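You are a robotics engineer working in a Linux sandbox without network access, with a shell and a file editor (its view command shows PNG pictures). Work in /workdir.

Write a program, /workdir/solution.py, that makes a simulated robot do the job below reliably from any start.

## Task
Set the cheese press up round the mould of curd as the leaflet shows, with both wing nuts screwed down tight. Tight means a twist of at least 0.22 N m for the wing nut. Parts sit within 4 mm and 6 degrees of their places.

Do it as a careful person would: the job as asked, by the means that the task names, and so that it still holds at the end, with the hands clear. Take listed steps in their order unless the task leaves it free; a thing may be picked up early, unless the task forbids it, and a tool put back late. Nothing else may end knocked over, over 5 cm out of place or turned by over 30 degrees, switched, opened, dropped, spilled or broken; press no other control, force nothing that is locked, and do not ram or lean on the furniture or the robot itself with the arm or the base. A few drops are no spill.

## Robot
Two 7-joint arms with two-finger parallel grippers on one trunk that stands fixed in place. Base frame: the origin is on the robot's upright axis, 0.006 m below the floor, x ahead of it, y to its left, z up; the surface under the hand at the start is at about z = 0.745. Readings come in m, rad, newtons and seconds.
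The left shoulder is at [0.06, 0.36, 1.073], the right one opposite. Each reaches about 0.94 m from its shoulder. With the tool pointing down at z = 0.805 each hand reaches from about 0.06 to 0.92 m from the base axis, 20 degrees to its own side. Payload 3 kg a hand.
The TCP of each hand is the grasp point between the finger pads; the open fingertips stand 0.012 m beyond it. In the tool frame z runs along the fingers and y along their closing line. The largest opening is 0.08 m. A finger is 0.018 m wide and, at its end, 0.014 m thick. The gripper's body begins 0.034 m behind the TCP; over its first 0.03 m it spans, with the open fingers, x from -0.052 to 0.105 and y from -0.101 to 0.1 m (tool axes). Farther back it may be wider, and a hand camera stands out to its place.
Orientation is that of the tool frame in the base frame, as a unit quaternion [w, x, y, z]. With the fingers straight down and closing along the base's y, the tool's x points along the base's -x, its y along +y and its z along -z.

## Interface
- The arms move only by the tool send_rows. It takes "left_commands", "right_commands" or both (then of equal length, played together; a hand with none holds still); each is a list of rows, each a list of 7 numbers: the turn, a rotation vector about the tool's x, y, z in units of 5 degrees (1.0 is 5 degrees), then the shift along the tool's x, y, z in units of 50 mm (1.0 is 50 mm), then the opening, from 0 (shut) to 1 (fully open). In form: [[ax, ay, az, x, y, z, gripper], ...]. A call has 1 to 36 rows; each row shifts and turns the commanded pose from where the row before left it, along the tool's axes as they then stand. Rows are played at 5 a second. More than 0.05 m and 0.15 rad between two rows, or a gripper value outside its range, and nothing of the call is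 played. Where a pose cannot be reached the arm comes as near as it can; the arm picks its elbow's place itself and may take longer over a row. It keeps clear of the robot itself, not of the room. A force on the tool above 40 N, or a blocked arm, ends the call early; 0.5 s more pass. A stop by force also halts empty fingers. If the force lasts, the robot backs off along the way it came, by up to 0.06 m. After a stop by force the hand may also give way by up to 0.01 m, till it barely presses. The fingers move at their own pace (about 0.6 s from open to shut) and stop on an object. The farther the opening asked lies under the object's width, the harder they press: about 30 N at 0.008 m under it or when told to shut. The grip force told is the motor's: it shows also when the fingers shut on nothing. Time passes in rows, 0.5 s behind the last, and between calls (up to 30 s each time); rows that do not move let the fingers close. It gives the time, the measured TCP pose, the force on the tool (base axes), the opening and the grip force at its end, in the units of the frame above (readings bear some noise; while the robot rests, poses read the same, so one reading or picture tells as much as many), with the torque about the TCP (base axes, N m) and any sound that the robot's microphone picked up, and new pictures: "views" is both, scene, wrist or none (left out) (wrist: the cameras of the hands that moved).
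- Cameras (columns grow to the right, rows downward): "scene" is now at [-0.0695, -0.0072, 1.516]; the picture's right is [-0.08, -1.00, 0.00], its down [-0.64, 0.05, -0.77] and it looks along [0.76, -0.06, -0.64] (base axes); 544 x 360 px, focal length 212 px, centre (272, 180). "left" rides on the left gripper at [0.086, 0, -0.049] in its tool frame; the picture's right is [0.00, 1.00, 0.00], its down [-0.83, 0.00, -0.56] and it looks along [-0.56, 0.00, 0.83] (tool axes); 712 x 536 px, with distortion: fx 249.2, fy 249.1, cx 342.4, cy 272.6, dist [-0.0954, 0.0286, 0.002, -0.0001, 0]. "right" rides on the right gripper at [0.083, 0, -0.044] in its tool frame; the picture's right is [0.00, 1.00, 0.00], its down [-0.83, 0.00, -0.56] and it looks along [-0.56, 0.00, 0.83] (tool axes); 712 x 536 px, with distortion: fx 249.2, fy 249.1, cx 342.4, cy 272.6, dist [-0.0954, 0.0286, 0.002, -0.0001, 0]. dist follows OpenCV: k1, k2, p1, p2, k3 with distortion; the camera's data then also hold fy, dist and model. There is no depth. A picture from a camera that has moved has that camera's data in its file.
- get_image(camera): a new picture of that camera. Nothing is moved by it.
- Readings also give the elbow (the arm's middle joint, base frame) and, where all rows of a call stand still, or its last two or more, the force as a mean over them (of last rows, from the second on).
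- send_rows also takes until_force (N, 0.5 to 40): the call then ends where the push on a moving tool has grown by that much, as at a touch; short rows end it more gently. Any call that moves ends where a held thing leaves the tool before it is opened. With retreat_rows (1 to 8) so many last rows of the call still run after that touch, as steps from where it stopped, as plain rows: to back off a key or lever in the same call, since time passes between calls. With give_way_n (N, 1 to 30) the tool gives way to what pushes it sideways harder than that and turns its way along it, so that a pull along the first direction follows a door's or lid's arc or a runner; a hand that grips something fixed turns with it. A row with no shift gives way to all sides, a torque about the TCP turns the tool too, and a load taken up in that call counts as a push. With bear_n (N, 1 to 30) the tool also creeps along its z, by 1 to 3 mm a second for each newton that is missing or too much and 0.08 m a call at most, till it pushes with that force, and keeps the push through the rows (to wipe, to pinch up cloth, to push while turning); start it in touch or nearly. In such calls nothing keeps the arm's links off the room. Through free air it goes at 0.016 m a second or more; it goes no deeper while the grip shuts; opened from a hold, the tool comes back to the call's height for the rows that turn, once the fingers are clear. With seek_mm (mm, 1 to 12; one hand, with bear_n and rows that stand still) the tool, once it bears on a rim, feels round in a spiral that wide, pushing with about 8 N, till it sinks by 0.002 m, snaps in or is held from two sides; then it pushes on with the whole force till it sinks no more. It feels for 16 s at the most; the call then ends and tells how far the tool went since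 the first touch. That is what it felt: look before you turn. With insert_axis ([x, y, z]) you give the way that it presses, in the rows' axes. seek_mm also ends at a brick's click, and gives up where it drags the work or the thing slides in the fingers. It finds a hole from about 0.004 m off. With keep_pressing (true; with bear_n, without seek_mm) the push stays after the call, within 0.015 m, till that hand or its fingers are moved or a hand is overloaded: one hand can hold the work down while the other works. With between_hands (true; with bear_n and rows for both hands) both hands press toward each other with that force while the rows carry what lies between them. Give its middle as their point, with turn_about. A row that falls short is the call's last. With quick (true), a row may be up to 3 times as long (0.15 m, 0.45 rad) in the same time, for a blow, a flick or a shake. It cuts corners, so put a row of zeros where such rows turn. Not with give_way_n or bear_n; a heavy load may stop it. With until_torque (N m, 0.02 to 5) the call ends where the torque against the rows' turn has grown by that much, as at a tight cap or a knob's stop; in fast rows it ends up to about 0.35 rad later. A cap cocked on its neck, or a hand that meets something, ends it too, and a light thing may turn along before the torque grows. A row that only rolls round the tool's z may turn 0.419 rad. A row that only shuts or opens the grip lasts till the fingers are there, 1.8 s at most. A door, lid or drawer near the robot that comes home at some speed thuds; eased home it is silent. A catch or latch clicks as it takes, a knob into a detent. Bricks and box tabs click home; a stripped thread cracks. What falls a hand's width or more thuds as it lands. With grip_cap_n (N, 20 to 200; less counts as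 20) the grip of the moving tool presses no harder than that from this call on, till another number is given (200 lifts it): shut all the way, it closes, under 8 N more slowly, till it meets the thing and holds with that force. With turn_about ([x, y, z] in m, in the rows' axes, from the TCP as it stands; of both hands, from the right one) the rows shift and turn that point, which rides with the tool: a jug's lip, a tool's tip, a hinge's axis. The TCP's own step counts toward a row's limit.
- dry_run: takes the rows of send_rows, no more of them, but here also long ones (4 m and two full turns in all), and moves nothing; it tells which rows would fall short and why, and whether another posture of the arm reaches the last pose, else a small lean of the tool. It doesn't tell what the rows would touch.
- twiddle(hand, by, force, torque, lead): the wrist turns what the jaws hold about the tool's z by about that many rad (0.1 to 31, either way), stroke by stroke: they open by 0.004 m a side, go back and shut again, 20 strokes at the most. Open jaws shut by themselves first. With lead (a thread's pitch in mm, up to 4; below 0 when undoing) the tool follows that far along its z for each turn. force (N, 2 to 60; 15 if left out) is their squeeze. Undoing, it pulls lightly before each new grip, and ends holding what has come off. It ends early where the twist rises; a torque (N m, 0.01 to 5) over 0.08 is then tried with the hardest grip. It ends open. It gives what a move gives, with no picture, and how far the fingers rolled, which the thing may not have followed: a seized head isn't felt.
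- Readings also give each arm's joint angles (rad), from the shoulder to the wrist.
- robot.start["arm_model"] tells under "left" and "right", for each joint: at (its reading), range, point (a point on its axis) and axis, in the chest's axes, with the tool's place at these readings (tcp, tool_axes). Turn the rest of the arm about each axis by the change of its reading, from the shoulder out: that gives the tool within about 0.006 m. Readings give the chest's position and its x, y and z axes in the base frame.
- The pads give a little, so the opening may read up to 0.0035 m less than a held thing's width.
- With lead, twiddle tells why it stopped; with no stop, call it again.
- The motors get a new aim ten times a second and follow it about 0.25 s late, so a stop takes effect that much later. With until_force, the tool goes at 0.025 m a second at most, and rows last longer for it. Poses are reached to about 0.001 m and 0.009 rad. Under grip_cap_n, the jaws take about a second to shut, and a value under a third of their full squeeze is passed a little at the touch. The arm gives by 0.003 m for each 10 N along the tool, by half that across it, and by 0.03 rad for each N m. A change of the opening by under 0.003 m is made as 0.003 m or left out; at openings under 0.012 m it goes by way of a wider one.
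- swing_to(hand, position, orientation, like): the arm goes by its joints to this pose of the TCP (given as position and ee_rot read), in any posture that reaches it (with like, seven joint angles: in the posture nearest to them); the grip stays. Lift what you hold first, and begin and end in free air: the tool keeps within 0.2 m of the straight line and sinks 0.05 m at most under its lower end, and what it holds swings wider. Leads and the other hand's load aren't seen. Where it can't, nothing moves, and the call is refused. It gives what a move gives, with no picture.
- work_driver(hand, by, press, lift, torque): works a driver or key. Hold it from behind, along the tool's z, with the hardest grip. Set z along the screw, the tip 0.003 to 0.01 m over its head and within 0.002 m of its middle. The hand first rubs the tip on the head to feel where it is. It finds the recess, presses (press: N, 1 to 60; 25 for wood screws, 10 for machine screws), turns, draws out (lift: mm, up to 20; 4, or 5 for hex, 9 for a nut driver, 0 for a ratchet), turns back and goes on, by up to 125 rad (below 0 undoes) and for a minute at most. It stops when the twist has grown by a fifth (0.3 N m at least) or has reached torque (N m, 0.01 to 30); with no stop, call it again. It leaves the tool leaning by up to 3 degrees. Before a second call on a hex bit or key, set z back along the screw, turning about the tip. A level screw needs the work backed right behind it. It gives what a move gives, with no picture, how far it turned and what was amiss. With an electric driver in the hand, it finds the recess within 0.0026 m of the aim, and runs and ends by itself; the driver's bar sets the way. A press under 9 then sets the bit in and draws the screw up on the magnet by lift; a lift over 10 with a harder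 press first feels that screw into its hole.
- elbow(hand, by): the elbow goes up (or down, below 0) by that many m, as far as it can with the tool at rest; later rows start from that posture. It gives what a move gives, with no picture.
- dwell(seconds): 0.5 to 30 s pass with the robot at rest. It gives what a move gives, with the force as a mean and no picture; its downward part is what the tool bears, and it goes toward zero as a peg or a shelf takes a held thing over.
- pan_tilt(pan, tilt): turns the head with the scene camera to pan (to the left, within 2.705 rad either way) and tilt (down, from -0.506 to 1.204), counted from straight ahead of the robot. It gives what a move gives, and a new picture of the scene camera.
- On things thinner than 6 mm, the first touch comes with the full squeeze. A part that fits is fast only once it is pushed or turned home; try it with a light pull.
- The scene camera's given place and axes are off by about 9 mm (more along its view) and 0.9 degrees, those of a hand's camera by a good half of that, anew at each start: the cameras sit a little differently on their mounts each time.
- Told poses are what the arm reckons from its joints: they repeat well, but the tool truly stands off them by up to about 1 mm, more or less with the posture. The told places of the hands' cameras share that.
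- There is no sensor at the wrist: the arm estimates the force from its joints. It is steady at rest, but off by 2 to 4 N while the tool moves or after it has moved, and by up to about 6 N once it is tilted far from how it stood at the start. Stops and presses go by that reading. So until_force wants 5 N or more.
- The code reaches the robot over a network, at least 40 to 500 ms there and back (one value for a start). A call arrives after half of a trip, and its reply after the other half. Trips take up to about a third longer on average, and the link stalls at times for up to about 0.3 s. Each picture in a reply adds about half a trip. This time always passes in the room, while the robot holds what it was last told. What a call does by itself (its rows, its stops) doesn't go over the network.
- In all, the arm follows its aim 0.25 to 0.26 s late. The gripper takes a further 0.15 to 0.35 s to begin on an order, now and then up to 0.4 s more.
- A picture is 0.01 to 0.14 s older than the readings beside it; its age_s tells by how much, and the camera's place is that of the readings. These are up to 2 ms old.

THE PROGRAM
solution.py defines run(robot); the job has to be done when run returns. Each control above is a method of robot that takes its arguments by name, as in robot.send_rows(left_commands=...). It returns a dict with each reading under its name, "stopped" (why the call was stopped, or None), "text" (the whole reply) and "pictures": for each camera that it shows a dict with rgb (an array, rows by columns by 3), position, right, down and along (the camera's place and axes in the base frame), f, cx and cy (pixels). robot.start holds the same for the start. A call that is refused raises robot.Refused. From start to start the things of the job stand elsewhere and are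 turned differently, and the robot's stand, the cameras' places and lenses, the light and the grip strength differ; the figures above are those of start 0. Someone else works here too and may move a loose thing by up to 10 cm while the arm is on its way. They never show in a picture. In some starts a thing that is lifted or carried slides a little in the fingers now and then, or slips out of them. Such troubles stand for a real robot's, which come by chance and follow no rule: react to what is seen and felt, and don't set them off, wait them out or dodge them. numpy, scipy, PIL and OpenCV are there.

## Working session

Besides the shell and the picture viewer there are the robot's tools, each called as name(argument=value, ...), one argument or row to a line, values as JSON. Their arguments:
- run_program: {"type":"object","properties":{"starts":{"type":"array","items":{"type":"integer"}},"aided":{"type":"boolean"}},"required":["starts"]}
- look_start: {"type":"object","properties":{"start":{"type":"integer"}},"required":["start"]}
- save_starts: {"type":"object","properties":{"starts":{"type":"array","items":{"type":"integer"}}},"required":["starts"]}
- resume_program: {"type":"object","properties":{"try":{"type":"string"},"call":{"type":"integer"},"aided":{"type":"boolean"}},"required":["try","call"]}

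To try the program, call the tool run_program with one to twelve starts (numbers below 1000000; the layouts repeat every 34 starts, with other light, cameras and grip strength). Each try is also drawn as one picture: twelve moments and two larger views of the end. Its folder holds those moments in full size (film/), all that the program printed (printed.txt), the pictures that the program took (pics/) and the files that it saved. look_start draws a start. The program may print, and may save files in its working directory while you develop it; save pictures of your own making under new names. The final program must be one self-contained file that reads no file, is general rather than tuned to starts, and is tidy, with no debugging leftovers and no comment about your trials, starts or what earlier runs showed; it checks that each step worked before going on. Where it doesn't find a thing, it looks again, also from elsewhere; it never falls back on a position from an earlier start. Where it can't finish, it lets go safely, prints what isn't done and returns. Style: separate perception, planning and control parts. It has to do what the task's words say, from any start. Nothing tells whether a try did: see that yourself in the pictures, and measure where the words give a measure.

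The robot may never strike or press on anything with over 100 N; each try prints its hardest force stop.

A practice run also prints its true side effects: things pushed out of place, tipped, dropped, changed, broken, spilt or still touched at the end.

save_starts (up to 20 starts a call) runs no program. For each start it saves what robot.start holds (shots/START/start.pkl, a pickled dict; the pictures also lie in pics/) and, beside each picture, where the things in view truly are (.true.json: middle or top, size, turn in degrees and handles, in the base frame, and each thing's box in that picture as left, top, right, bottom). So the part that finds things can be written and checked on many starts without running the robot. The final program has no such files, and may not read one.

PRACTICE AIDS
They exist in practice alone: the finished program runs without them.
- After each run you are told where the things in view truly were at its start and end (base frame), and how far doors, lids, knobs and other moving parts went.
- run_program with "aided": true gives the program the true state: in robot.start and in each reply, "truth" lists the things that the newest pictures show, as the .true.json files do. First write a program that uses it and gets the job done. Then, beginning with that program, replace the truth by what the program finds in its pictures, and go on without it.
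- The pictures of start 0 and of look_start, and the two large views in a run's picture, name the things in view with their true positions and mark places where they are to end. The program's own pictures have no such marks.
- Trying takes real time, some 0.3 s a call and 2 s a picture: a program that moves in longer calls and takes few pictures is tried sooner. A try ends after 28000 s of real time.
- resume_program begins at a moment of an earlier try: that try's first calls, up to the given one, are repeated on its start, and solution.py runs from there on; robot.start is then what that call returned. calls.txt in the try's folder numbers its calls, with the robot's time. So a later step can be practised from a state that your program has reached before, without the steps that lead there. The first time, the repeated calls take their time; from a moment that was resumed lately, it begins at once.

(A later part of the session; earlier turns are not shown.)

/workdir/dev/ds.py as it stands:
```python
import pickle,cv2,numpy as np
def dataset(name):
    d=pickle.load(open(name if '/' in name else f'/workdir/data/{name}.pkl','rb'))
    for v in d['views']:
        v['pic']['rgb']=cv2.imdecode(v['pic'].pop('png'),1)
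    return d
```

```bash
cd /workdir && cat src/d_scene.py; cat dev/suffix.py dev/rv.py dev/lg dev/dsum dev/build.py
```

```text
CONVINCING = 0.55  # the evidence at which a thing counts as seen


def settle(guess, views, others, slack, freedom=ON_ITS_SUPPORT, swing=0):
    """The best fit of a thing within slack of a guess, and turned by up to swing from it.

    A small thing that stands upright may always be turned any way.
    """
    shape, step, pivot = guess.shape, max(0.001, slack / 6), guess.core.mean(0)
    swing = swing or (6 if shape.extent > 0.1 or guess.fallen else shape.period / 2)
    guesses = [guess.at(guess.pose.turned(turn(Z, by), pivot))
               for by in span(swing, np.degrees(2 * step / shape.extent))]
    shifts = lattice(span(slack, step), span(slack, step), span(slack * (freedom is UPRIGHT), 2 * step))
    return fit(search(guesses, views, shifts, others), views, freedom, others)


def best_views(thing, views, others, count=4):
    """The views that show the most of a thing from nearest."""
    def worth(view):
        return view.shows(thing.core, others).mean() / norm(view.eye.p - thing.middle)

    return sorted(views, key=worth)[-count:]


def sighting(guess, views, others, freedom):
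    """The evidence for a thing near a rough guess, and that thing."""
    thing = settle(guess, best_views(guess, views, others), others, 0.014, freedom, 180 * guess.fallen)
    return evidence(thing, best_views(thing, views, others), others), thing


def apart(thing, others):
    return all(other.distance(thing.core.mean(0)) > 0.0005 for other in others)


class Portrait(Shape):
    """A thing's shape, with the edges that a view shows on it in place of its outline."""

    def __init__(self, thing, view):
        super().__init__(thing.shape.name, thing.shape.solids)
        points, tangents = view.edges_on(thing)
        self.edges = thing.pose.inner(points), tangents @ thing.pose.R

    def outline(self, eye, spacing):
        return self.edges


class HoldWatch:
    """Follows how a part lies between the pads, where it may slide and swivel."""

    def __init__(self, shape, hold, view):
        """The first view is taken while the part still stands, so that its height is known."""
        tool = view.hand.pose
        held = fit(Thing(shape, tool @ hold), [view], (0.001, 0, 0, 0, 0, 0), axes=tool.R)
        self.portrait, self.hold = Portrait(held, view), tool.inverse() @ held.pose

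    def update(self, view):
        """The hold as this view shows it; None if it is far from the last one."""
        tool, extent = view.hand.pose, self.portrait.extent
        held = Thing(self.portrait, tool @ self.hold)
        swivels = span(min(12, 1.5 / extent), min(4, 0.1 / extent))
        guesses = [held.at(tool @ self.hold.turned(turn(Y, by), PAD_MIDDLE * Z)) for by in swivels]
        shifts = lattice(span(0.003, 0.001), span(0.014, 0.0007)) @ [tool.R[:, 0], Z]
        options = [(agreement(held, [view]) + 0.04, held)]
        for start in (held, search(guesses, [view], shifts)):
            moved = fit(start, [view], (0.0005, 0.0001, 0.002, 0.2, 2, 0.2), axes=tool.R,
                        pivot=tool.outer(PAD_MIDDLE * Z), reaches=(2, 1.5, 1.5))
            options.append((agreement(moved, [view]) - 0.008 * moved.pose.angle_to(held.pose), moved))
        sureness, held = max(options, key=first)
        if sureness < 0.3:
            return None
        self.hold = tool.inverse() @ held.pose
        return self.hold


# What there is to find, how many of it, and how far above the table it stands; large things first.
LARGE_THINGS = [(shape, 1, 0.0) for shape in
                (BASE, LEAFLET, BOARD, TRAY, MOULD, TOP_BAR, PRESSURE_BAR, FOLLOWER, PUSHER)]
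FITTINGS = [(PIN, 1, BOARD_TOP), (SPRING, 2, BOARD_TOP), (WASHER, 2, PEDESTAL_TOP),
            (NUT, 2, BOARD_TOP)]


class Scene:
    """What is known of the table and the things on it."""

    CELL = 0.004
    XS, YS = np.arange(0.44, 1.16, CELL), span(0.68, CELL)
    GRID = lattice(XS, YS, [0])

    def __init__(self, table):
        self.table, self.things = table, []
        self.bounds = np.array([(0.5, -0.44, table), (1.0, 0.44, table)])

    def all(self, shape):
        return [thing for thing in self.things if thing.shape is shape]

    @property
    def base(self):
        return self.all(BASE)[0]

    def others(self, *excepted):
        return [thing for thing in self.things if thing not in excepted]

    def on_table(self, thing):
        return (np.clip(thing.pose.p, *self.bounds) == thing.pose.p)[:2].all()

    def table_spots(self):
        return lattice(self.XS[::10], self.YS[::10], [self.table])

    def seated(self, step):
        """The part that is at this step's place, if there is one."""
        place = step.place(self.base.pose)
        for thing in self.all(step.shape):
            off = thing.pose.p - place.p
            if norm(flat(off)) < 0.006 and abs(off[2]) < 0.012 and thing.pose.tilt < 6:
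                return thing
        return None

    def loose(self, shape):
        seated = [self.seated(step) for step in STEPS]
        return [thing for thing in self.all(shape) if thing not in seated]

    def riders(self, thing):
        """What stands on the base or on the board, and goes along with it."""
        return [other for other in self.others(thing) if thing.shape in (BASE, BOARD)
                and thing.distance(flat(other.pose.p) + (self.table + 0.004) * Z) < 0]

    def move(self, thing, pose):
        if thing.shape in (BASE, BOARD):
            pose = min(same_looks(thing.shape, pose), key=thing.pose.angle_to)
        change = pose @ thing.pose.inverse()
        for moved in (thing, *self.riders(thing)):
            moved.pose = change @ moved.pose

    def heights(self, points, things):
        """The level of what lies highest over each of the points."""
        eye = (self.table + 1000) * Z
        rays = unit(flat(points) + self.table * Z - eye)
        depth = np.min([thing.depth(eye, rays, 0) for thing in things], axis=0)
        return np.maximum(eye[2] + depth * rays[:, 2], self.table)

    def resting(self, thing, others):
        """The thing, let down and tipped till it rests on what is under it."""
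        for _ in range(2):
            arms = np.c_[np.ones(len(thing.skin)), (thing.skin - thing.middle)[:, :2]]
            gaps = thing.skin[:, 2] - self.heights(thing.skin, others)
            rise, a, b = linprog([1, 0, 0], -arms, gaps, bounds=[(-2, 2), (-0.3, 0.3), (-0.3, 0.3)]).x
            thing = thing.at(thing.pose.turned(spin((b, -a, 0)), thing.middle) + rise * Z)
        return thing.at(thing.pose @ Pose(thing.shape.skin[:, 2].min() * (not thing.fallen) * Z))

    def take_stock(self, inventory, views, holder=None):
        """Find what is still missing of an inventory; on the holder, if one is given.

        The base tells the table's height. Returns the names of what is not found.
        """
        for shape, count, level in inventory:
            if len(self.all(shape)) == count:
                continue
            ground = self.GRID + (self.table + level) * Z
            wanted = holder.distance(self.GRID + holder.middle[2] * Z) < 0 if holder else True
            freedom = UPRIGHT if shape is BASE else ON_ITS_SUPPORT
            found = [sighting(guess, views, self.things, freedom) for guess
                     in self.spots_like(Thing(shape, Pose()), ground, wanted, views, self.things)]
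            for sureness, thing in sorted(found, key=first, reverse=True):
                if sureness > CONVINCING and apart(thing, self.things) and len(self.all(shape)) < count:
                    if shape is BASE:
                        thing.pose = fit(Thing(IRONWORK, thing.pose), views, UPRIGHT).pose
                    self.add(thing)
        return [shape.name for shape, count, _ in inventory if len(self.all(shape)) < count]

    def add(self, thing):
        self.things.append(thing)
        if thing.shape is BASE:
            thing.pose = standing(thing.pose.p, wrap(thing.pose.yaw + 90, 180) - 90)
            self.table = thing.pose.p[2]
        if thing.shape in STANDS:
            self.things.append(Thing(STANDS[thing.shape], thing.pose))

    def stake_out(self):
        """Trust the table, and the room over it, only a little beyond the things that it bears."""
        skin = np.vstack([thing.skin for thing in self.things])
        self.bounds = skin.min(0) + [0.05, -0.1, 0], skin.max(0)
        self.things.append(Thing(FENCE, Pose((0.8, skin[:, 1].min() - 0.24, self.table))))

    def refresh(self, views, lost):
        """Check on all that is in plain view, and look for a lost thing. Returns if that is found."""
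        for thing in self.others(lost):
            others = self.others(thing, lost)
            plain = [view for view in views if view.shows_plainly(thing, others)]
            if (thing.shape.mark.colour and thing in self.loose(thing.shape) and len(plain) > 1
                    and evidence(thing, best_views(thing, plain, others), others) < CONVINCING):
                self.relocate(thing, views, lost)
        return self.relocate(lost, views, lost)

    def relocate(self, thing, views, lost):
        """Move a thing to where the views show it, if they do. Returns whether they do."""
        others = self.others(thing, lost, *self.riders(thing))
        radius, best = (1.0, (CONVINCING, None)) if thing is lost else (0.12, (CONVINCING + 0.2, None))
        for guess in self.whereabouts(thing, views, others, radius):
            freedom = ASKEW if guess.pose.tilt > 2 else ON_ITS_SUPPORT
            sureness, seen = sighting(guess, views, others, freedom)
            sureness -= 0.3 * norm(flat(seen.middle - thing.middle)) + 0.05 * (freedom is ASKEW)
            if sureness > best[0] and apart(seen, [o for o in others if o.shape is thing.shape]):
                best = sureness, seen
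        if best[1]:
            self.move(thing, best[1].pose)
        return bool(best[1])

    def whereabouts(self, thing, views, others, radius):
        """Guesses at how a thing lies that may have been moved or dropped."""
        yield thing
        for step in STEPS:
            if step.shape is thing.shape and not self.seated(step):
                yield thing.at(step.place(self.base.pose))
        ground = self.GRID + self.heights(self.GRID, others)[:, None] * Z
        wanted = norm(self.GRID - flat(thing.middle)) < radius
        spots = [thing]
        for attitude in (np.eye(3), *FALLS.get(thing.shape, ())):
            spots += self.spots_like(posed(thing.shape, attitude), ground, wanted, views, others, 6)
        for spot in spots:
            ways = {}
            for shift in lattice([-0.01, 0.01, 0], [-0.01, 0.01, 0], [0]):
                rested = self.resting(spot.at(spot.pose + shift), others)
                ways[round((rested.middle[2] - self.table) / 0.003)] = rested.at(rested.pose + -shift)
            yield from ways.values()

    def spots_like(self, model, ground, wanted, views, others, count=10):
        """Where, on the wanted cells of the ground, colour suggests a thing like the model."""
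        mark = model.pose.outer(model.shape.mark.skin(0.01))
        points = ground + mark[:, 2].mean() * Z
        total, seen = np.zeros(len(points)), np.zeros(len(points))
        wanted = np.flatnonzero(np.broadcast_to(wanted, len(points)))
        for view in views:
            shown = wanted[view.shows(points[wanted], others)]
            sight = points[shown] - view.eye.p
            behind = points[shown] - sight * mark[:, 2].mean() / np.minimum(sight[:, 2:], -0.01)
            unexplained = np.where(view.shows(behind, others), 1, 0.5)
            total[shown] += unexplained * view.likeness(points[shown], model.shape.mark.colour).clip(0, 0.6)
            seen[shown] += 1
        like = (total / (seen + 0.5)).reshape(len(self.XS), -1).astype(np.float32)
        half, found = int(norm(mark[:, :2]).max() / self.CELL) + 6, []
        for yaw in np.arange(0, 180 if model.fallen else model.shape.period or 1, min(30, 180 / half)):
            corners = (mark @ turn(Z, yaw).T)[:, 1::-1] / self.CELL + half
            inside = np.zeros((2 * half + 1, 2 * half + 1), np.float32)
            cv2.fillConvexPoly(inside, cv2.convexHull(np.round(corners).astype(np.int32)), 1)
            around = cv2.dilate(inside, np.ones((7, 7))) - inside
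            score = cv2.filter2D(like, -1, inside / inside.sum() - 0.7 * around / around.sum())
            peaks = np.flatnonzero((score == cv2.dilate(score, np.ones((7, 7)))) & (score > 0.015))
            found += [(score.flat[i], ground[i], yaw) for i in peaks]
        chosen = []
        for _, point, yaw in sorted(found, key=first, reverse=True):
            if len(chosen) < count and all(norm(point - pose.p) > 0.02 for pose in chosen):
                chosen.append(standing(point, yaw))
        return [model.at(pose @ model.pose) for pose in chosen]




# ---------------- development logging ----------------
import pickle, time, traceback, functools, sys
_LOG=[];_TRUTH={};_OUT=[];_t=[0]
_print=print
def print(*a): _OUT.append('%5.0f '%_t[0]+' '.join(map(str,a))); _VERB and _print(_OUT[-1])
_VERB=False
def _mm(v): return '('+' '.join('%.1f'%(1000*x) for x in v)+')'
def _tr(shape,p):
    n='cheese press base' if shape in (BASE,THREADS) else shape.name
    c=[t for t in _TRUTH.get('now',[]) if t['name']==n]
    if not c: return ''
    t=min(c,key=lambda t:norm(np.array(t['centre'])-p.p-shape.middle))
    if t['tilt']>3 or p.tilt>3: k=Thing(shape,p).skin; return ' TRUEERR~ %s yaw %s tilt %.0f/%s'%(_mm((k.min(0)+k.max(0))/2-t['centre']),t['yaw'],p.tilt,t['tilt'])
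    return ' TRUEERR %s yaw %.1f tilt %s'%(_mm(p.p-[*t['centre'][:2],t['foot_top_z'][0]]),wrap(p.yaw-t['yaw'],shape.period) if shape.period else 0,t['tilt'])
class _Rec:
    def __init__(s,r): s.r=r; s.start=r.start; s.Refused=r.Refused; s.keep('start',{},r.start)
    def keep(s,n,k,r):
        r=dict(r); r['pictures']={c:{**{a:b for a,b in p.items() if a!='rgb'},'png':cv2.imencode('.png',p['rgb'])[1]} for c,p in r.get('pictures',{}).items()}; _LOG.append((n,k,r))
    def __getattr__(s,n):
        def f(**k):
            r=getattr(s.r,n)(**k); _TRUTH['calls']=_TRUTH.get('calls',0)+1; _VERB or s.keep(n,k,r); _t[0]=r.get('time_s',_t[0])
            if n=='get_image': _TRUTH['now']=r.get('truth',[]); _TRUTH['n']=_TRUTH.get('n',-1)+1; r['pictures'][k['camera']]['n']=_TRUTH['n']
            else:
                t=[l for l in r['text'].split('\n') if l and not l.startswith(('left_','right_','chest','head','time_s','truth')) and 'joints allow' not in l and (n=='twiddle' or 'as much as was asked' not in l)]
                if t: print('   #',n,t)
            return r
        return f
def _wrap(cls,name,before=None,after=None):
    o=cls[name] if isinstance(cls,dict) else getattr(cls,name)
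    def f(*a,**k):
        if before: before(*a,**k)
        r=o(*a,**k)
        if after: after(r,*a,**k)
        return r
    cls.__setitem__(name,f) if isinstance(cls,dict) else setattr(cls,name,f)
_STATES={};_RESUME=None;_BASECALL=0
_SH={s.name:s for s in [*globals().values(),*STANDS.values()] if isinstance(s,Shape)}
def _state(s): return dict(table=s.scene.table,bounds=s.scene.bounds,things=[(t.shape.name,t.pose.p,t.pose.R) for t in s.scene.things],hands=[(h.mount.error.p,h.mount.error.R,h.gap,h.mount.grey) for h in s.hands],places=[(h.mount.place.p,h.mount.place.R) for h in s.hands],tight=s.tight,readings=[{k:v for k,v in h.reading.items() if k.startswith(h.name)} for h in s.hands],start={k:s.robot.start[k] for k in ('chest position','chest axes','arm_model')})
def _restore(s,d):
    s.scene.table,s.scene.bounds=d['table'],d['bounds']; s.scene.things=[Thing(_SH[n],Pose(p,R)) for n,p,R in d['things']]; s.tight=d['tight']
    for h,q in zip(s.hands,d.get('places',())): h.mount.place=Pose(*q)
    for h,(p,R,g,y),r in zip(s.hands,d['hands'],d['readings']): h.mount.grey=y; h.mount.error=Pose(p,R); h.gap=g; h.reading=r
def _mark(what):
    def f(s,st=STEPS[-2]):
        n=_TRUTH.get('calls',0)+_BASECALL; _STATES[n]=_state(s); print('==',what,st.shape.name,st.x,'call',n)
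    return f
_wrap(Fitter,'install',_mark('install'))
_wrap(Fitter,'tighten',_mark('tighten'))
_wrap(Fitter,'take',lambda s,t,p:print(' take','RL'[p.limb.side>0],p.grasp.spot,p.grasp.rules.level,p.grasp.rules.roll,'tilt %.0f>%.0f'%(t.pose.tilt,p.seat.pose.tilt),'lean',p.grasp.lean,'cost %.1f'%p.cost,'twist %.0f'%twist_of(p.grasp.on(t))))
_wrap(Fitter,'slide',lambda s,d:print(' slide',d.bar.shape.name,'RL'[d.limb.side>0],'at %.0f'%(1000*d.press.p[0]),_mm(d.track[-1].p-d.track[0].p),'turn %.0f'%wrap(d.track[-1].yaw-d.track[0].yaw),'cost %.1f'%d.cost,'lean %.0f'%(180-d.press.tilt)))
_wrap(Scene,'relocate',lambda s,t,*a:setattr(t,'_p',t.pose),lambda r,s,t,*a:(t is a[-1] or norm(t._p.p-t.pose.p)>.001) and print('  relocate',t.shape.name,[v.picture['n'] for v in a[0][::len(a[0])-1 or 1]],r,_mm(t.pose.p-t._p.p),'%.0f° tilt %.0f'%(wrap(t.pose.yaw-t._p.yaw,t.shape.period or 360),t.pose.tilt),_tr(t.shape,t.pose)))
_wrap(Fitter,'measure',None,lambda r,s,t,v,*a,**k:print('  measure',t.shape.name,[x.picture['n'] for x in v],_mm(r.p-t.pose.p),'%.1f°'%wrap(r.yaw-t.pose.yaw),'ev %.2f'%evidence(t.at(r),v,s.scene.others(t,*(h.load for h in s.hands))),_tr(t.shape,r)))
def _mh(w,h,v):
    T=v.hand.pose; r=w.hold; sh=_SH[w.portrait.name]; print('  hold',[v.picture['n']],_mm(r.outer(sh.middle)-h.outer(sh.middle)),'%.1f°'%np.degrees(rotvec(r.R@h.R.T))[1],'ag %.2f>%.2f'%(agreement(Thing(w.portrait,T@h),[v]),agreement(Thing(w.portrait,T@r),[v])),_tr(sh,T@r))
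_wrap(HoldWatch,'__init__',None,lambda r,w,sh,h,v:_mh(w,h,v))
_wrap(HoldWatch,'update',lambda w,v:setattr(w,'_h',w.hold),lambda r,w,v:_mh(w,w._h,v))
_VIEWS=[];_F=[]
_wrap(Fitter,'__init__',None,lambda r,s,*a:_F.append(s))
_wrap(Hand,'look',None,lambda v,h:_VIEWS.append(dict(hand=h.name,tool=(h.pose.p,h.pose.R),gap=h.width,load=h.load and (h.load.shape.name,h.hold.p,h.hold.R),things=[(t.shape.name,t.pose.p,t.pose.R) for t in _F[-1].scene.things])))
_wrap(Hand,'feel',None,lambda r,h,g,*a,**k:r and print('  touch',_mm(h.pose.p-g.p),h.reading[h.name+'_wrist_force']))
_wrap(Hand,'set_gap',None,lambda r,h,g,**k:g==0 and print('  shut',h.width,h.reading[h.name+'_gripper_force']))
_wrap(Hand,'home_in',None,lambda r,h,g,*a:print('  homed',_mm(h.pose.p-g.p),np.degrees(rotvec(h.pose.R@g.R.T)).round(2)))
_wrap(Fitter,'enter',None,lambda r,s,h,seat,o:print('  entered',r,_mm(h.load.pose.p-seat.pose.p-seat.entry*Z),'lean %.1f'%h.load.pose.tilt))
_wrap(Fitter,'lower',None,lambda r,s,h,seat:print('  lowered',r,_mm(h.load.pose.p-seat.pose.p)))
_wrap(Hand,'squeeze',None,lambda r,h:print('  squeeze %.2f'%r))
_wrap(Fitter,'screw_down',lambda s,n,t:print(' screw_down',_mm(n.pose.p),t))
def _nuts(): T=_F[-1].scene.table; return [(t['name'][:3],round(1000*(t['foot_top_z'][0]-T),1),t['yaw'],t['tilt']) for t in _TRUTH.get('now',[]) if t['name'] in ('wing nut','top bar')]
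_wrap(Hand,'screw',lambda h,t:print('  screw %.1f'%t,h.name,'at %.1f'%(1000*((h.pose@h.hold).p[2]-_F[-1].scene.table)),_nuts()))
_run=run
def _resuming(d):
    def survey(s): _restore(s,d)
    Fitter.survey=survey
def run(robot):
    rec=_Rec(robot); t0=time.time()
    if _RESUME: d=pickle.loads(_RESUME); _resuming(d); rec.start={**rec.start,**d['start']}
    try: _run(rec)
    except Exception: print(traceback.format_exc()[-900:])
    print('real %.0f s, cpu %.0f s'%(time.time()-t0,time.process_time()))
    if not _VERB:
        pickle.dump(_LOG,open('log.pkl','wb')); open('log.txt','w').write('\n'.join(_OUT)+'\n')
        pickle.dump(dict(states=_STATES,views=_VIEWS,resume=_RESUME,greys={h.name:h.mount.grey for h in _F[-1].hands},mounts={h.name:(h.mount.error.p,h.mount.error.R) for h in _F[-1].hands}),open('states.pkl','wb'))
"R=Run('013_start2'); v=R.view(i) (v.things, v.held, v.truth); offline access to a try's pictures"
import build, sol as S, numpy as np, pickle, glob, cv2, sys, time
from mont import mont
from pv import draw
np.set_printoptions(precision=2,suppress=True,linewidth=200)
SH={s.name:s for s in [*vars(S).values(),*S.STANDS.values()] if isinstance(s,S.Shape)}; SH['cheese press base']=S.BASE
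class Run:
    def __init__(s,r):
        s.dir=sorted(glob.glob(f'/workdir/runs/*{r}'))[-1]; s.L=pickle.load(open(s.dir+'/log.pkl','rb')); s.D=pickle.load(open(s.dir+'/states.pkl','rb'))
        s.imgs=[r for n,k,r in s.L if n=='get_image']; s.M={h:S.Mount(S.Pose(*m)) for h,m in s.D['mounts'].items()}; s.n=len(s.D['views'])
        st=[*s.D['states'].values(),{}][0]
        for i,(h,m) in enumerate(s.M.items()):
            if 'places' in st: m.place=S.Pose(*st['places'][i]); continue
            P=[v.hand.pose.inverse()@v.told for v in map(s.view,range(10)) if v.h==h]; m.place=S.Pose(np.mean([q.p for q in P],0),S.Rotation.from_matrix([q.R for q in P]).mean().as_matrix())
        for h,m in s.M.items(): m.grey=s.D['greys'][h] if 'greys' in s.D else S.commonest_tint([v for v in map(s.view,range(10)) if v.h==h])
    def view(s,i):
        d=s.D['views'][i]; p=dict(s.imgs[i]['pictures'][d['hand']]); p['rgb']=cv2.imdecode(p.pop('png'),1); p['n']=i
        v=S.View(p,s.M[d['hand']],S.Pose(*d['tool']),d['gap']); v.h=d['hand']
        v.things=[S.Thing(SH[n],S.Pose(p,R)) for n,p,R in d['things']]
        v.held=d['load'] and min((t for t in v.things if t.shape.name==d['load'][0]),key=lambda t:S.norm(t.pose.p-v.hand.pose.p))
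        if v.held: v.things.remove(v.held)
        v.truth=[S.Thing(SH[t['name']],S.standing([*t['centre'][:2],t['foot_top_z'][0]],t['yaw'])) for t in s.imgs[i].get('truth',[]) if t['name'] in SH]
        return v
    def scene(s,i):
        sc=S.Scene(.74); sc.things=s.view(i).things; sc.table=sc.base.pose.p[2]; st=list(s.D['states'].values()); sc.bounds=st[0]['bounds'] if st else None; return sc
def of(T,sh): return [t for t in T if t.shape is sh]
#!/bin/bash
d=$(ls -d /workdir/runs/*$1 | tail -1); shift
sed 's/TRUEERR/T/;s/yaw -\?0.0 tilt 0//;s/ tilt 0//;s/(0.0 0.0 0.0) -\?0.0°/=/' $d/log.txt | awk -v a=${1:-0} -v b=${2:-99999} '$1>=a && $1<=b || $1!~/^[0-9]+$/' | cut -c1-${W:-190}
#!/bin/bash
# one line per part of a drop test
for r in "$@"; do echo "## $r"; W=300 ./lg $r | awk '
/== (drop|install|tighten)/{printf "\n%s %s@%s:",$4,$5,$1; next}
/DROP/{printf " D%s",$NF; next}
/relocate/{t=""; if(match($0,/tilt [0-9]+\/[0-9]+/)) t=substr($0,RSTART+5,RLENGTH-5); printf " %s%s",($0~/True/?"+":"-"),t; next}
/ take /{match($0,/tilt [0-9>]+/); s=substr($0,RSTART+5,RLENGTH-5); printf " T%s",(s=="0>0"?"":s); next}
/ slide /{printf " slide"; next}
/Looking again/{ if($0!~/has left the fingers/ || prev!~/DROP/){sub(/.*Looking again: (the )?/,""); printf " {%s}",$0}; next}
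/RECOVERED/{printf " OK"; next}
/FAILED|stuck|Error/{$1=""; printf " !!%s",$0}
{prev=$0}' | sed 's/{[a-z ]* has left the fingers.\?}/{left}/g; s/[a-z ]* is not where it was expected/notthere/g; s/the fingers //g; s/fingers //g'; echo; done
import glob,os,sys,pickle
def source(): return ''.join(open(f).read() for f in sorted(glob.glob('/workdir/src/*.py')))
def put(p,s):
    if not os.path.exists(p) or open(p).read()!=s: open(p+str(os.getpid()),'w').write(s); os.rename(p+str(os.getpid()),p)
put('/workdir/dev/sol.py',source()); put('/workdir/dev/sold.py',source()+open('/workdir/dev/suffix.py').read())
if __name__=='__main__':
    s=open('/workdir/dev/sol.py' if 'final' in sys.argv else '/workdir/dev/sold.py').read()
    for a in sys.argv[1:]:
        if a.endswith('.py'): s+=open('/workdir/dev/'+a).read()
    if 'resume' in sys.argv:
        n=int(sys.argv[3]); s+='_BASECALL=%d\n_RESUME=%r\n'%(n,pickle.dumps(pickle.load(open(f'/workdir/runs/{sys.argv[2]}/states.pkl','rb'))['states'][n]))
    put('/workdir/solution.py',s)
```

```bash
cd /workdir/dev && cat droptest.py inject.py && ./dsum 022_start1 022_start6 022_start7 022_start8 022_start9 022_start11
```

```text
def _assemble(s):
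    s.survey(); dice=np.random.default_rng(int(1e5*s.scene.table)); _mark('drops')(s)
    order=[5,8,10,12,7,6,9,11,4,3,2,1,0] if dice.random()<.5 else [0,1,2,3,4,5,6,8,9,10,11,12,7]
    done=[]
    for i in order:
        step=STEPS[i]; c=[t for t in s.scene.loose(step.shape) if t not in done]
        if not c: continue
        t=min(c,key=lambda t:t.pose.p[1]); done.append(t); s.in_doubt=t; seat=s.seat_for(step); _mark('drop')(s,step); setback=None; drops=0
        for k in range(4):
            try:
                if setback: print('Looking again:',setback); s.recover(setback)
                hand=s.take(t,s.bring_within_reach(t,seat))
                if drops<1+(i in (10,12)):
                    drops+=1; _DROP[0]=int(dice.integers(0,5)); s.travel(hand,s.carry_to(hand,seat))
                print('RECOVERED',t.shape.name); s.put_aside(hand); setback=None; break
            except Setback as e: setback=e
            except Exception: print(traceback.format_exc()[-700:]); setback=Setback('bug'); break
        if setback:
            print('FAILED',t.shape.name,setback)
            try: s.free_hands()
            except Setback as e: print('stuck',e); return
Fitter.assemble=_assemble

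# ---- dev: injected drops
_DROP=[None]; _dice=[None]
_follow=Hand.follow
def _follow2(h,poses,**o):
    if h.load and _DROP[0] is not None and not o:
        if _DROP[0]>=len(poses): _DROP[0]-=len(poses)
        else:
            k=_DROP[0]; _DROP[0]=None; poses=(poses+poses[-1:]*3)[:k+4]; rows=[]; g=h.width+.007; t=h.load; h.load=None
            for i,(a,b) in enumerate(zip([h.pose,*poses],poses)):
                s=a.inverse()@b; rows.append(np.r_[np.degrees(rotvec(s.R))/5,s.p/.05,(g if i>=k else 0)/WIDE_OPEN].tolist())
            h.order('send_rows',**{h.name+'_commands':rows}); t.pose=h.pose@h.hold; h.gap=g
            print(' DROP',t.shape.name,'row',k,'height %.0f'%(1000*(t.lowest-_F[-1].scene.table)))
            raise Setback('the %s has left the fingers'%t.shape.name)
    return _follow(h,poses,**o)
Hand.follow=_follow2
## 022_start1

wing nut@65:
whey tray@65: T D46 {left} + + T OK
cheese mould@170: T D78 {left} - + T OK
follower disc@282: T D120 {left} + + T OK
pusher block@375: T D44 {left} +89/90 +90/90 T90>0 T {notthere} + + T OK
pressure bar@567: slide T T D96 {left} + + slide T OK
press spring@789: T D126 {left} + + T OK
press spring@892: T D183 {left} + + T OK
steel washer@989: T D107 {left} +0/180 +0/180 T OK
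steel washer@1080: T D108 {left} + + + + + T28>0 OK
wing nut@1234: T D102 {left} + + + + T D138 {left} + + T OK
wing nut@1494: T D96 {left} + + T OK
gauge pin@1626: T D87 {left} + + T86>0 T {notthere} + + + T86>0 T D79 {left} + + T89>90 T86>0 T OK
top bar@2043: slide slide T {right arm finds no free way} D18 {left} + + T OK
## 022_start6

wing nut@75:
press spring@75: T D113 {left} + + T OK
steel washer@212: T D133 {left} + + T OK
wing nut@341: T D114 {left} + + + T D108 {left} + + {wing nut is out of reach} + + !! FAILED wing nut the wing nut is out of reach
gauge pin@718: T D108 {left} +86/87 +88/87 T88>90 T86>0 T {notthere} +87/87 +88/87 T88>0 T D95 {left} +82/80 +80/80 T80>0 !! FAILED gauge pin the gauge pin has turned in !! stuck the gauge pin has turned in the fingers
## 022_start7

wing nut@72:
press spring@72: T D114 {left} + + T OK
steel washer@181: T D65 {left} + + + T OK
wing nut@291: T D82 {left} + + T {notthere} + + T D103 {left} + + T OK
gauge pin@691: T D105 {left} +87/87 +84/87 T84>90 {met something above the gauge pin} +85/87 +88/87 T88>90 T86>0 T {notthere} +88/87 +87/87 T87>0 T D91 !! FAILED gauge pin the gauge pin has left the fingers
top bar@1050: T D137 {left} + + T OK
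press spring@1165: T D138 {left} +88/90 +90/90 T90>90 {left} +91/90 +91/90 T91>90 T90>0 T OK
steel washer@1448: T D126 {left} +88/96 + + T OK
wing nut@1557: T D96 {left} +87/87 + + T OK
pressure bar@1714: slide T T D78 {left} + + + T OK
pusher block@1914: T D63 {left} + + T OK
follower disc@2025: T D66 {left} + + T OK
cheese mould@2126: T D79 {left} + + T OK
whey tray@2245: T D46 {left} + + T OK
## 022_start8

wing nut@71:
whey tray@71: T D54 {left} +15/15 +15/15 T15>0 {notthere} + + T OK
cheese mould@246: T D68 {left} + + T OK
follower disc@346: T D69 {left} + + T OK
pusher block@438: T D20 {left} + + T OK
pressure bar@536: slide T T D124 {left} + + T OK
press spring@741: T D101 {left} +88/90 +86/0 T86>90 T90>0 T OK
press spring@908: T D98 {left} + -0/90 + + + + +34/180 T34>0 {notthere} -34/180 +87/90 T87>90 {notthere} +135/90 +90/90 T90>90 T90>0 T OK
steel washer@1322: T D84 {left} +27/34 +32/34 T32>0 OK
steel washer@1423: T D155 {left} + + + + + + + T OK
wing nut@1581: T D119 {left} + + T D94 {left} + + T OK {there is nowhere to put the wing nut down} !! FAILED wing nut there is nowhere to put the wing nut down !! stuck there is nowhere to put the wing nut down
## 022_start9

wing nut@68:
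whey tray@68: T D50 {left} + + T OK
cheese mould@180: T D44 {left} + + T OK
follower disc@294: T {notthere} + + T D116 {left} + + T OK
pusher block@444: T D78 {left} +90/90 +90/90 T90>0 T OK
pressure bar@572: slide slide slide {pressure bar is out of reach} + + {pressure bar is out of reach} + + {pressure bar is out of reach} + + !! FAILED pressure bar the pressure bar is out of reach
press spring@1020: T D125 {left} + + T OK
press spring@1114: T D130 {left} + + T OK
steel washer@1220: T D144 {left} + + T OK
steel washer@1317: T D197 {left} + + T OK
wing nut@1407: T D138 {left} + + {wing nut is out of reach} + + {wing nut is out of reach} + + !! FAILED wing nut the wing nut is out of reach
wing nut@1717: {wing nut is out of reach} + + {wing nut is out of reach} + + {wing nut is out of reach} + + !! FAILED wing nut the wing nut is out of reach
gauge pin@2000: T D115 {left} +81/87 +81/87 T81>0 T {notthere} +82/80 +82/80 T82>90 {left} +80/80 +80/80 T80>0 T D105 !! FAILED gauge pin the gauge pin has left the fingers
top bar@2327: slide T D77 {left} + + T OK
## 022_start11

wing nut@67:
whey tray@67: T D41 {left} + + T OK
cheese mould@164: T {left} + + T D88 {left} + + T OK
follower disc@344: T D167 {left} + + T OK
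pusher block@440: T D112 {left} +91/90 +90/90 T90>0 T OK
pressure bar@573: slide T T D57 {left} + + T OK
press spring@779: T D104 {left} + + T OK
press spring@890: T D168 {left} +90/90 +90/90 {press spring is out of reach} +90/90 -90/90 {press spring is out of reach} +91/90 +89/90 !! FAILED press spring the press spring is out of reach
steel washer@1096: T D139 {left} + + T OK
steel washer@1196: T D160 {left} + + T OK
wing nut@1290: T D150 {left} + + T D140 {left} + + {wing nut is out of reach} + + !! FAILED wing nut the wing nut is out of reach
wing nut@1624: T D88 {left} +8/0 +89/0 T89>0 {notthere} -89/0 +90/0 T90>0 {notthere} +90/0 +91/0 !! FAILED wing nut the wing nut is out of reach
gauge pin@1937: T D93 {left} +89/87 +86/87 T86>0 T {left} +87/87 +88/87 T88>0 T D70 {left} +87/87 +87/87 T87>0 T OK
top bar@2350: slide T D19 {left} +4/6 +5/6 T5>0 OK
```

```bash
cd /workdir/dev && cat ed.py lint.py pv.py mont.py | head -90; W=170 ./lg 022_start1 1626 1900 | grep -v 'homed\|#' | head -60
```

```text
def sub(f,a,b):
    f=_f(f); s=open(f).read(); assert s.count(a)==1,(f,a,s.count(a)); open(f,'w').write(s.replace(a,b))
def between(f,a,b,new):
    f=_f(f); s=open(f).read(); assert s.count(a)==1,(f,a,s.count(a)); i=s.index(a); j=s.index(b,i+1) if b else len(s); open(f,'w').write(s[:i]+new+s[j:])
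import glob
def _f(f): return f if '/' in f else glob.glob('/workdir/src/'+f+'_*')[0]
"undefined names, unused top-level names / methods, long lines"
import ast,builtins,symtable,sys,re,build
def lint(src,full=True):
    top=symtable.symtable(src,'s','exec'); G={s.get_name() for s in top.get_symbols() if s.is_assigned() or s.is_imported() or s.is_namespace()}
    def walk(t):
        for s in t.get_symbols():
            n=s.get_name()
            if s.is_global() and s.is_referenced() and n not in G and not hasattr(builtins,n): print('UNDEFINED',n,'in',t.get_name(),t.get_lineno())
        for c in t.get_children(): walk(c)
    walk(top)
    if not full: return
    T=ast.parse(src); defs={n.name for n in ast.walk(T) if isinstance(n,(ast.FunctionDef,ast.ClassDef))}|G
    for d in sorted(defs):
        if len(re.findall(r'\b'+d+r'\b',src))<2 and not d.startswith('__') and d!='run': print('unused',d)
    stored=defs|{n.attr for n in ast.walk(T) if isinstance(n,ast.Attribute) and isinstance(n.ctx,ast.Store)}|{n.id for c in ast.walk(T) if isinstance(c,ast.ClassDef) for b in c.body if isinstance(b,(ast.Assign,ast.AnnAssign)) for n in ast.walk(b) if isinstance(n,ast.Name)}
    import numpy as np,cv2,itertools,heapq; from scipy.spatial.transform import Rotation
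    for n in ast.walk(T):
        if isinstance(n,ast.Attribute) and n.attr not in stored and not any(hasattr(m,n.attr) for m in (np,np.ndarray,np.linalg,np.random,np.random.Generator,cv2,itertools,heapq,Rotation,list,dict,str,set)) and n.attr not in('x','pt','queryIdx','trainIdx','knnMatch','detectAndCompute','start','Refused','get_image','equations','simplices','vertices'): print('ATTR?',n.attr,n.lineno)
    if 'long' in sys.argv:
        for i,l in enumerate(src.split('\n')):
            if len(l)>100: print('long',i+1,len(l),l.strip()[:60])
lint(build.source()); lint(open('sold.py').read(),False)
import build, sol as S, numpy as np, pickle, time, sys, cv2
from ds import dataset; from cam import qmat; from mont import mont
np.set_printoptions(precision=2,suppress=True,linewidth=200)
SH={s.name:s for s in vars(S).values() if isinstance(s,S.Shape)}; SH['cheese press base']=S.BASE
def things(T): return [S.Thing(SH[t['name']],S.standing([*t['centre'][:2],t['foot_top_z'][0]],t['yaw'])) for t in T if t['name'] in SH]
def load(s,cal=True):
    d=dataset(f'a{s}'); M={h:S.Mount(S.Pose()) for h in ('left','right')}; V=[]
    for v in d['views'][1:]:
        h=v['cam'];st=v['state']; x=S.View(v['pic'],M[h],S.Pose(st[h+'_position'],qmat(st[h+'_ee_rot'])),.08); x.tag=v['tag'];x.h=h;V.append(x)
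    if cal:
        E=pickle.load(open('cal.pkl','rb'))
        for h in M: M[h].error=S.Pose(*E[s,h])
    for h in M: M[h].grey=S.commonest_tint([v for v in V if v.h==h and v.tag=='survey'])
    return V,M,things(d['truth'])
def draw(v,T,others=(),zoom=2,crop=None,col=(0,0,255)):
    im=v.picture['rgb'][:,:,::-1].astype(np.uint8);o=np.zeros(2,int)
    if crop:
        c=v.project(T[0].middle if len(crop)==2 else crop[2]); o=np.clip(c-np.array(crop[:2])/2,0,v.size-crop[:2]).astype(int); im=im[o[1]:o[1]+crop[1],o[0]:o[0]+crop[0]]
    im=cv2.resize(im,None,fx=zoom,fy=zoom,interpolation=cv2.INTER_CUBIC)
    for t in T:
        for q in v.project(v.outline(t,[x for x in others if x is not t])[0]): cv2.circle(im,tuple(np.round((q-o+.5)*zoom-.5).astype(int)),1,getattr(t,'col',col),-1)
    return im[::-1,::-1].copy()
if __name__=='__main__':
    O=pickle.load(open('mounts.pkl','rb'));E={}
    for s in range(12):
        V,M,T=load(s,False)
        for h in M:
            t0=time.time();q=S.calibrate([v for v in V if v.h==h and v.tag=='survey']);e=M[h].error;o=O[s,h];E[s,h]=(e.p,e.R)
            print(s,h[0],'%.2f'%q,(e.p-o[3:])*1000,np.degrees(S.rotvec(e.R)-o[:3]),'%.1fs'%(time.time()-t0),end=' | ' if h=='left' else '\n')
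    pickle.dump(E,open('cal.pkl','wb'))
import sys,cv2,numpy as np
def mont(ims,cols,out='/tmp/m.png',scale=1):
    h=max(i.shape[0] for i in ims); w=max(i.shape[1] for i in ims)
    ims=[cv2.copyMakeBorder(i if i.ndim==3 else cv2.cvtColor(i,cv2.COLOR_GRAY2BGR),0,h-i.shape[0],0,w-i.shape[1],cv2.BORDER_CONSTANT) for i in ims]
    while len(ims)%cols: ims.append(np.zeros_like(ims[0]))
    m=np.vstack([np.hstack(ims[i:i+cols]) for i in range(0,len(ims),cols)])
    if scale!=1: m=cv2.resize(m,None,fx=scale,fy=scale,interpolation=cv2.INTER_CUBIC if scale>1 else cv2.INTER_AREA)
    cv2.imwrite(out,m)
if __name__=='__main__':
    out=sys.argv[1]; cols=int(sys.argv[2]); sc=float(sys.argv[3])
    ims=[]
    for f in sys.argv[4:]:
        im=cv2.imread(f)
        if im.shape[0]==536: im=im[::-1,::-1].copy()[70:]
        cv2.putText(im,f.split('/')[-1],(3,14),0,0.5,(0,255,255),1); ims.append(im)
    mont(ims,cols,out,sc)
 1626 == drop gauge pin 0 call 864
 1626  take R (0.0, 0.0) 0.075 0>0 lean 0 cost 0.0 twist 45
 1631   measure gauge pin [278] (-0.8 0.2 0.0) 0.0° ev 1.23 
 1633   measure gauge pin [279] (0.4 0.8 0.0) -0.0° ev 1.53 
 1640   shut 0.015 36.6
 1640   hold [280] (-1.9 0.0 -0.0) -0.0° ag 0.56>0.76 
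 1644  DROP gauge pin row 0 height 87
 1644 Looking again: the gauge pin has left the fingers
 1683   relocate gauge pin [281, 290] True (-15.1 137.0 -78.6) 0° tilt 84 
 1723   relocate gauge pin [291, 293] True (-2.4 0.4 2.0) 2° tilt 86 
 1723  take R (0.0, 0.0) 0.05 0 tilt 86>0 lean 72 cost 4.7 twist 98
 1737   measure gauge pin [294] (3.7 0.5 0.0) -2.7° ev 1.66 
 1738   measure gauge pin [295] (-1.3 1.3 0.0) 0.7° ev 1.58 
 1744   shut 0.007 36.6
 1744   hold [296] (-1.2 0.0 0.0) -0.0° ag 0.67>0.81 
 1753   hold [297] (0.0 -0.0 -0.0) -0.0° ag 0.58>0.58 
 1760  take R (0.0, 0.0) 0.075 0>0 lean 0 cost 0.0 twist 45
 1769 Looking again: the gauge pin is not where it was expected
 1807   relocate gauge pin [299, 308] True (-8.8 -39.6 3.1) 164° tilt 87 
 1828   relocate press spring [309, 311] True (-2.8 0.0 -0.0) 0° 
 1828   relocate gauge pin [309, 311] True (-3.0 1.2 -1.5) -1° tilt 86 
 1828  take R (0.0, 0.0) 0.075 0 tilt 86>0 lean -52 cost 4.1 twist 72
 1842   measure gauge pin [312] (1.0 -0.0 0.0) 0.9° ev 1.75 
 1843   measure gauge pin [313] (0.1 0.4 0.0) 0.0° ev 1.71 
 1848   touch (0.0 0.1 2.0) [2.2, 0.1, 0.9]
 1849   shut 0.0148 37.7
 1849   hold [314] (0.0 0.0 -0.0) 0.0° ag 0.84>0.84 
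 1856   hold [315] (-0.0 -0.0 -0.0) 0.0° ag 0.51>0.51 
 1860   touch (0.2 0.0 4.0) [-1.0, 0.7, 0.4]
 1863  take R (0.0, 0.0) 0.075 0>0 lean 0 cost 0.0 twist 45
 1873   measure gauge pin [316] (-2.5 -0.8 0.0) 0.0° ev 1.78 
 1874   measure gauge pin [317] (-0.2 -0.6 0.0) -0.0° ev 1.98 
 1880   shut 0.015 36.7
 1880   hold [318] (-1.9 -0.0 -0.0) 0.0° ag 0.69>0.83 
 1884  DROP gauge pin row 1 height 79
 1884 Looking again: the gauge pin has left the fingers
```

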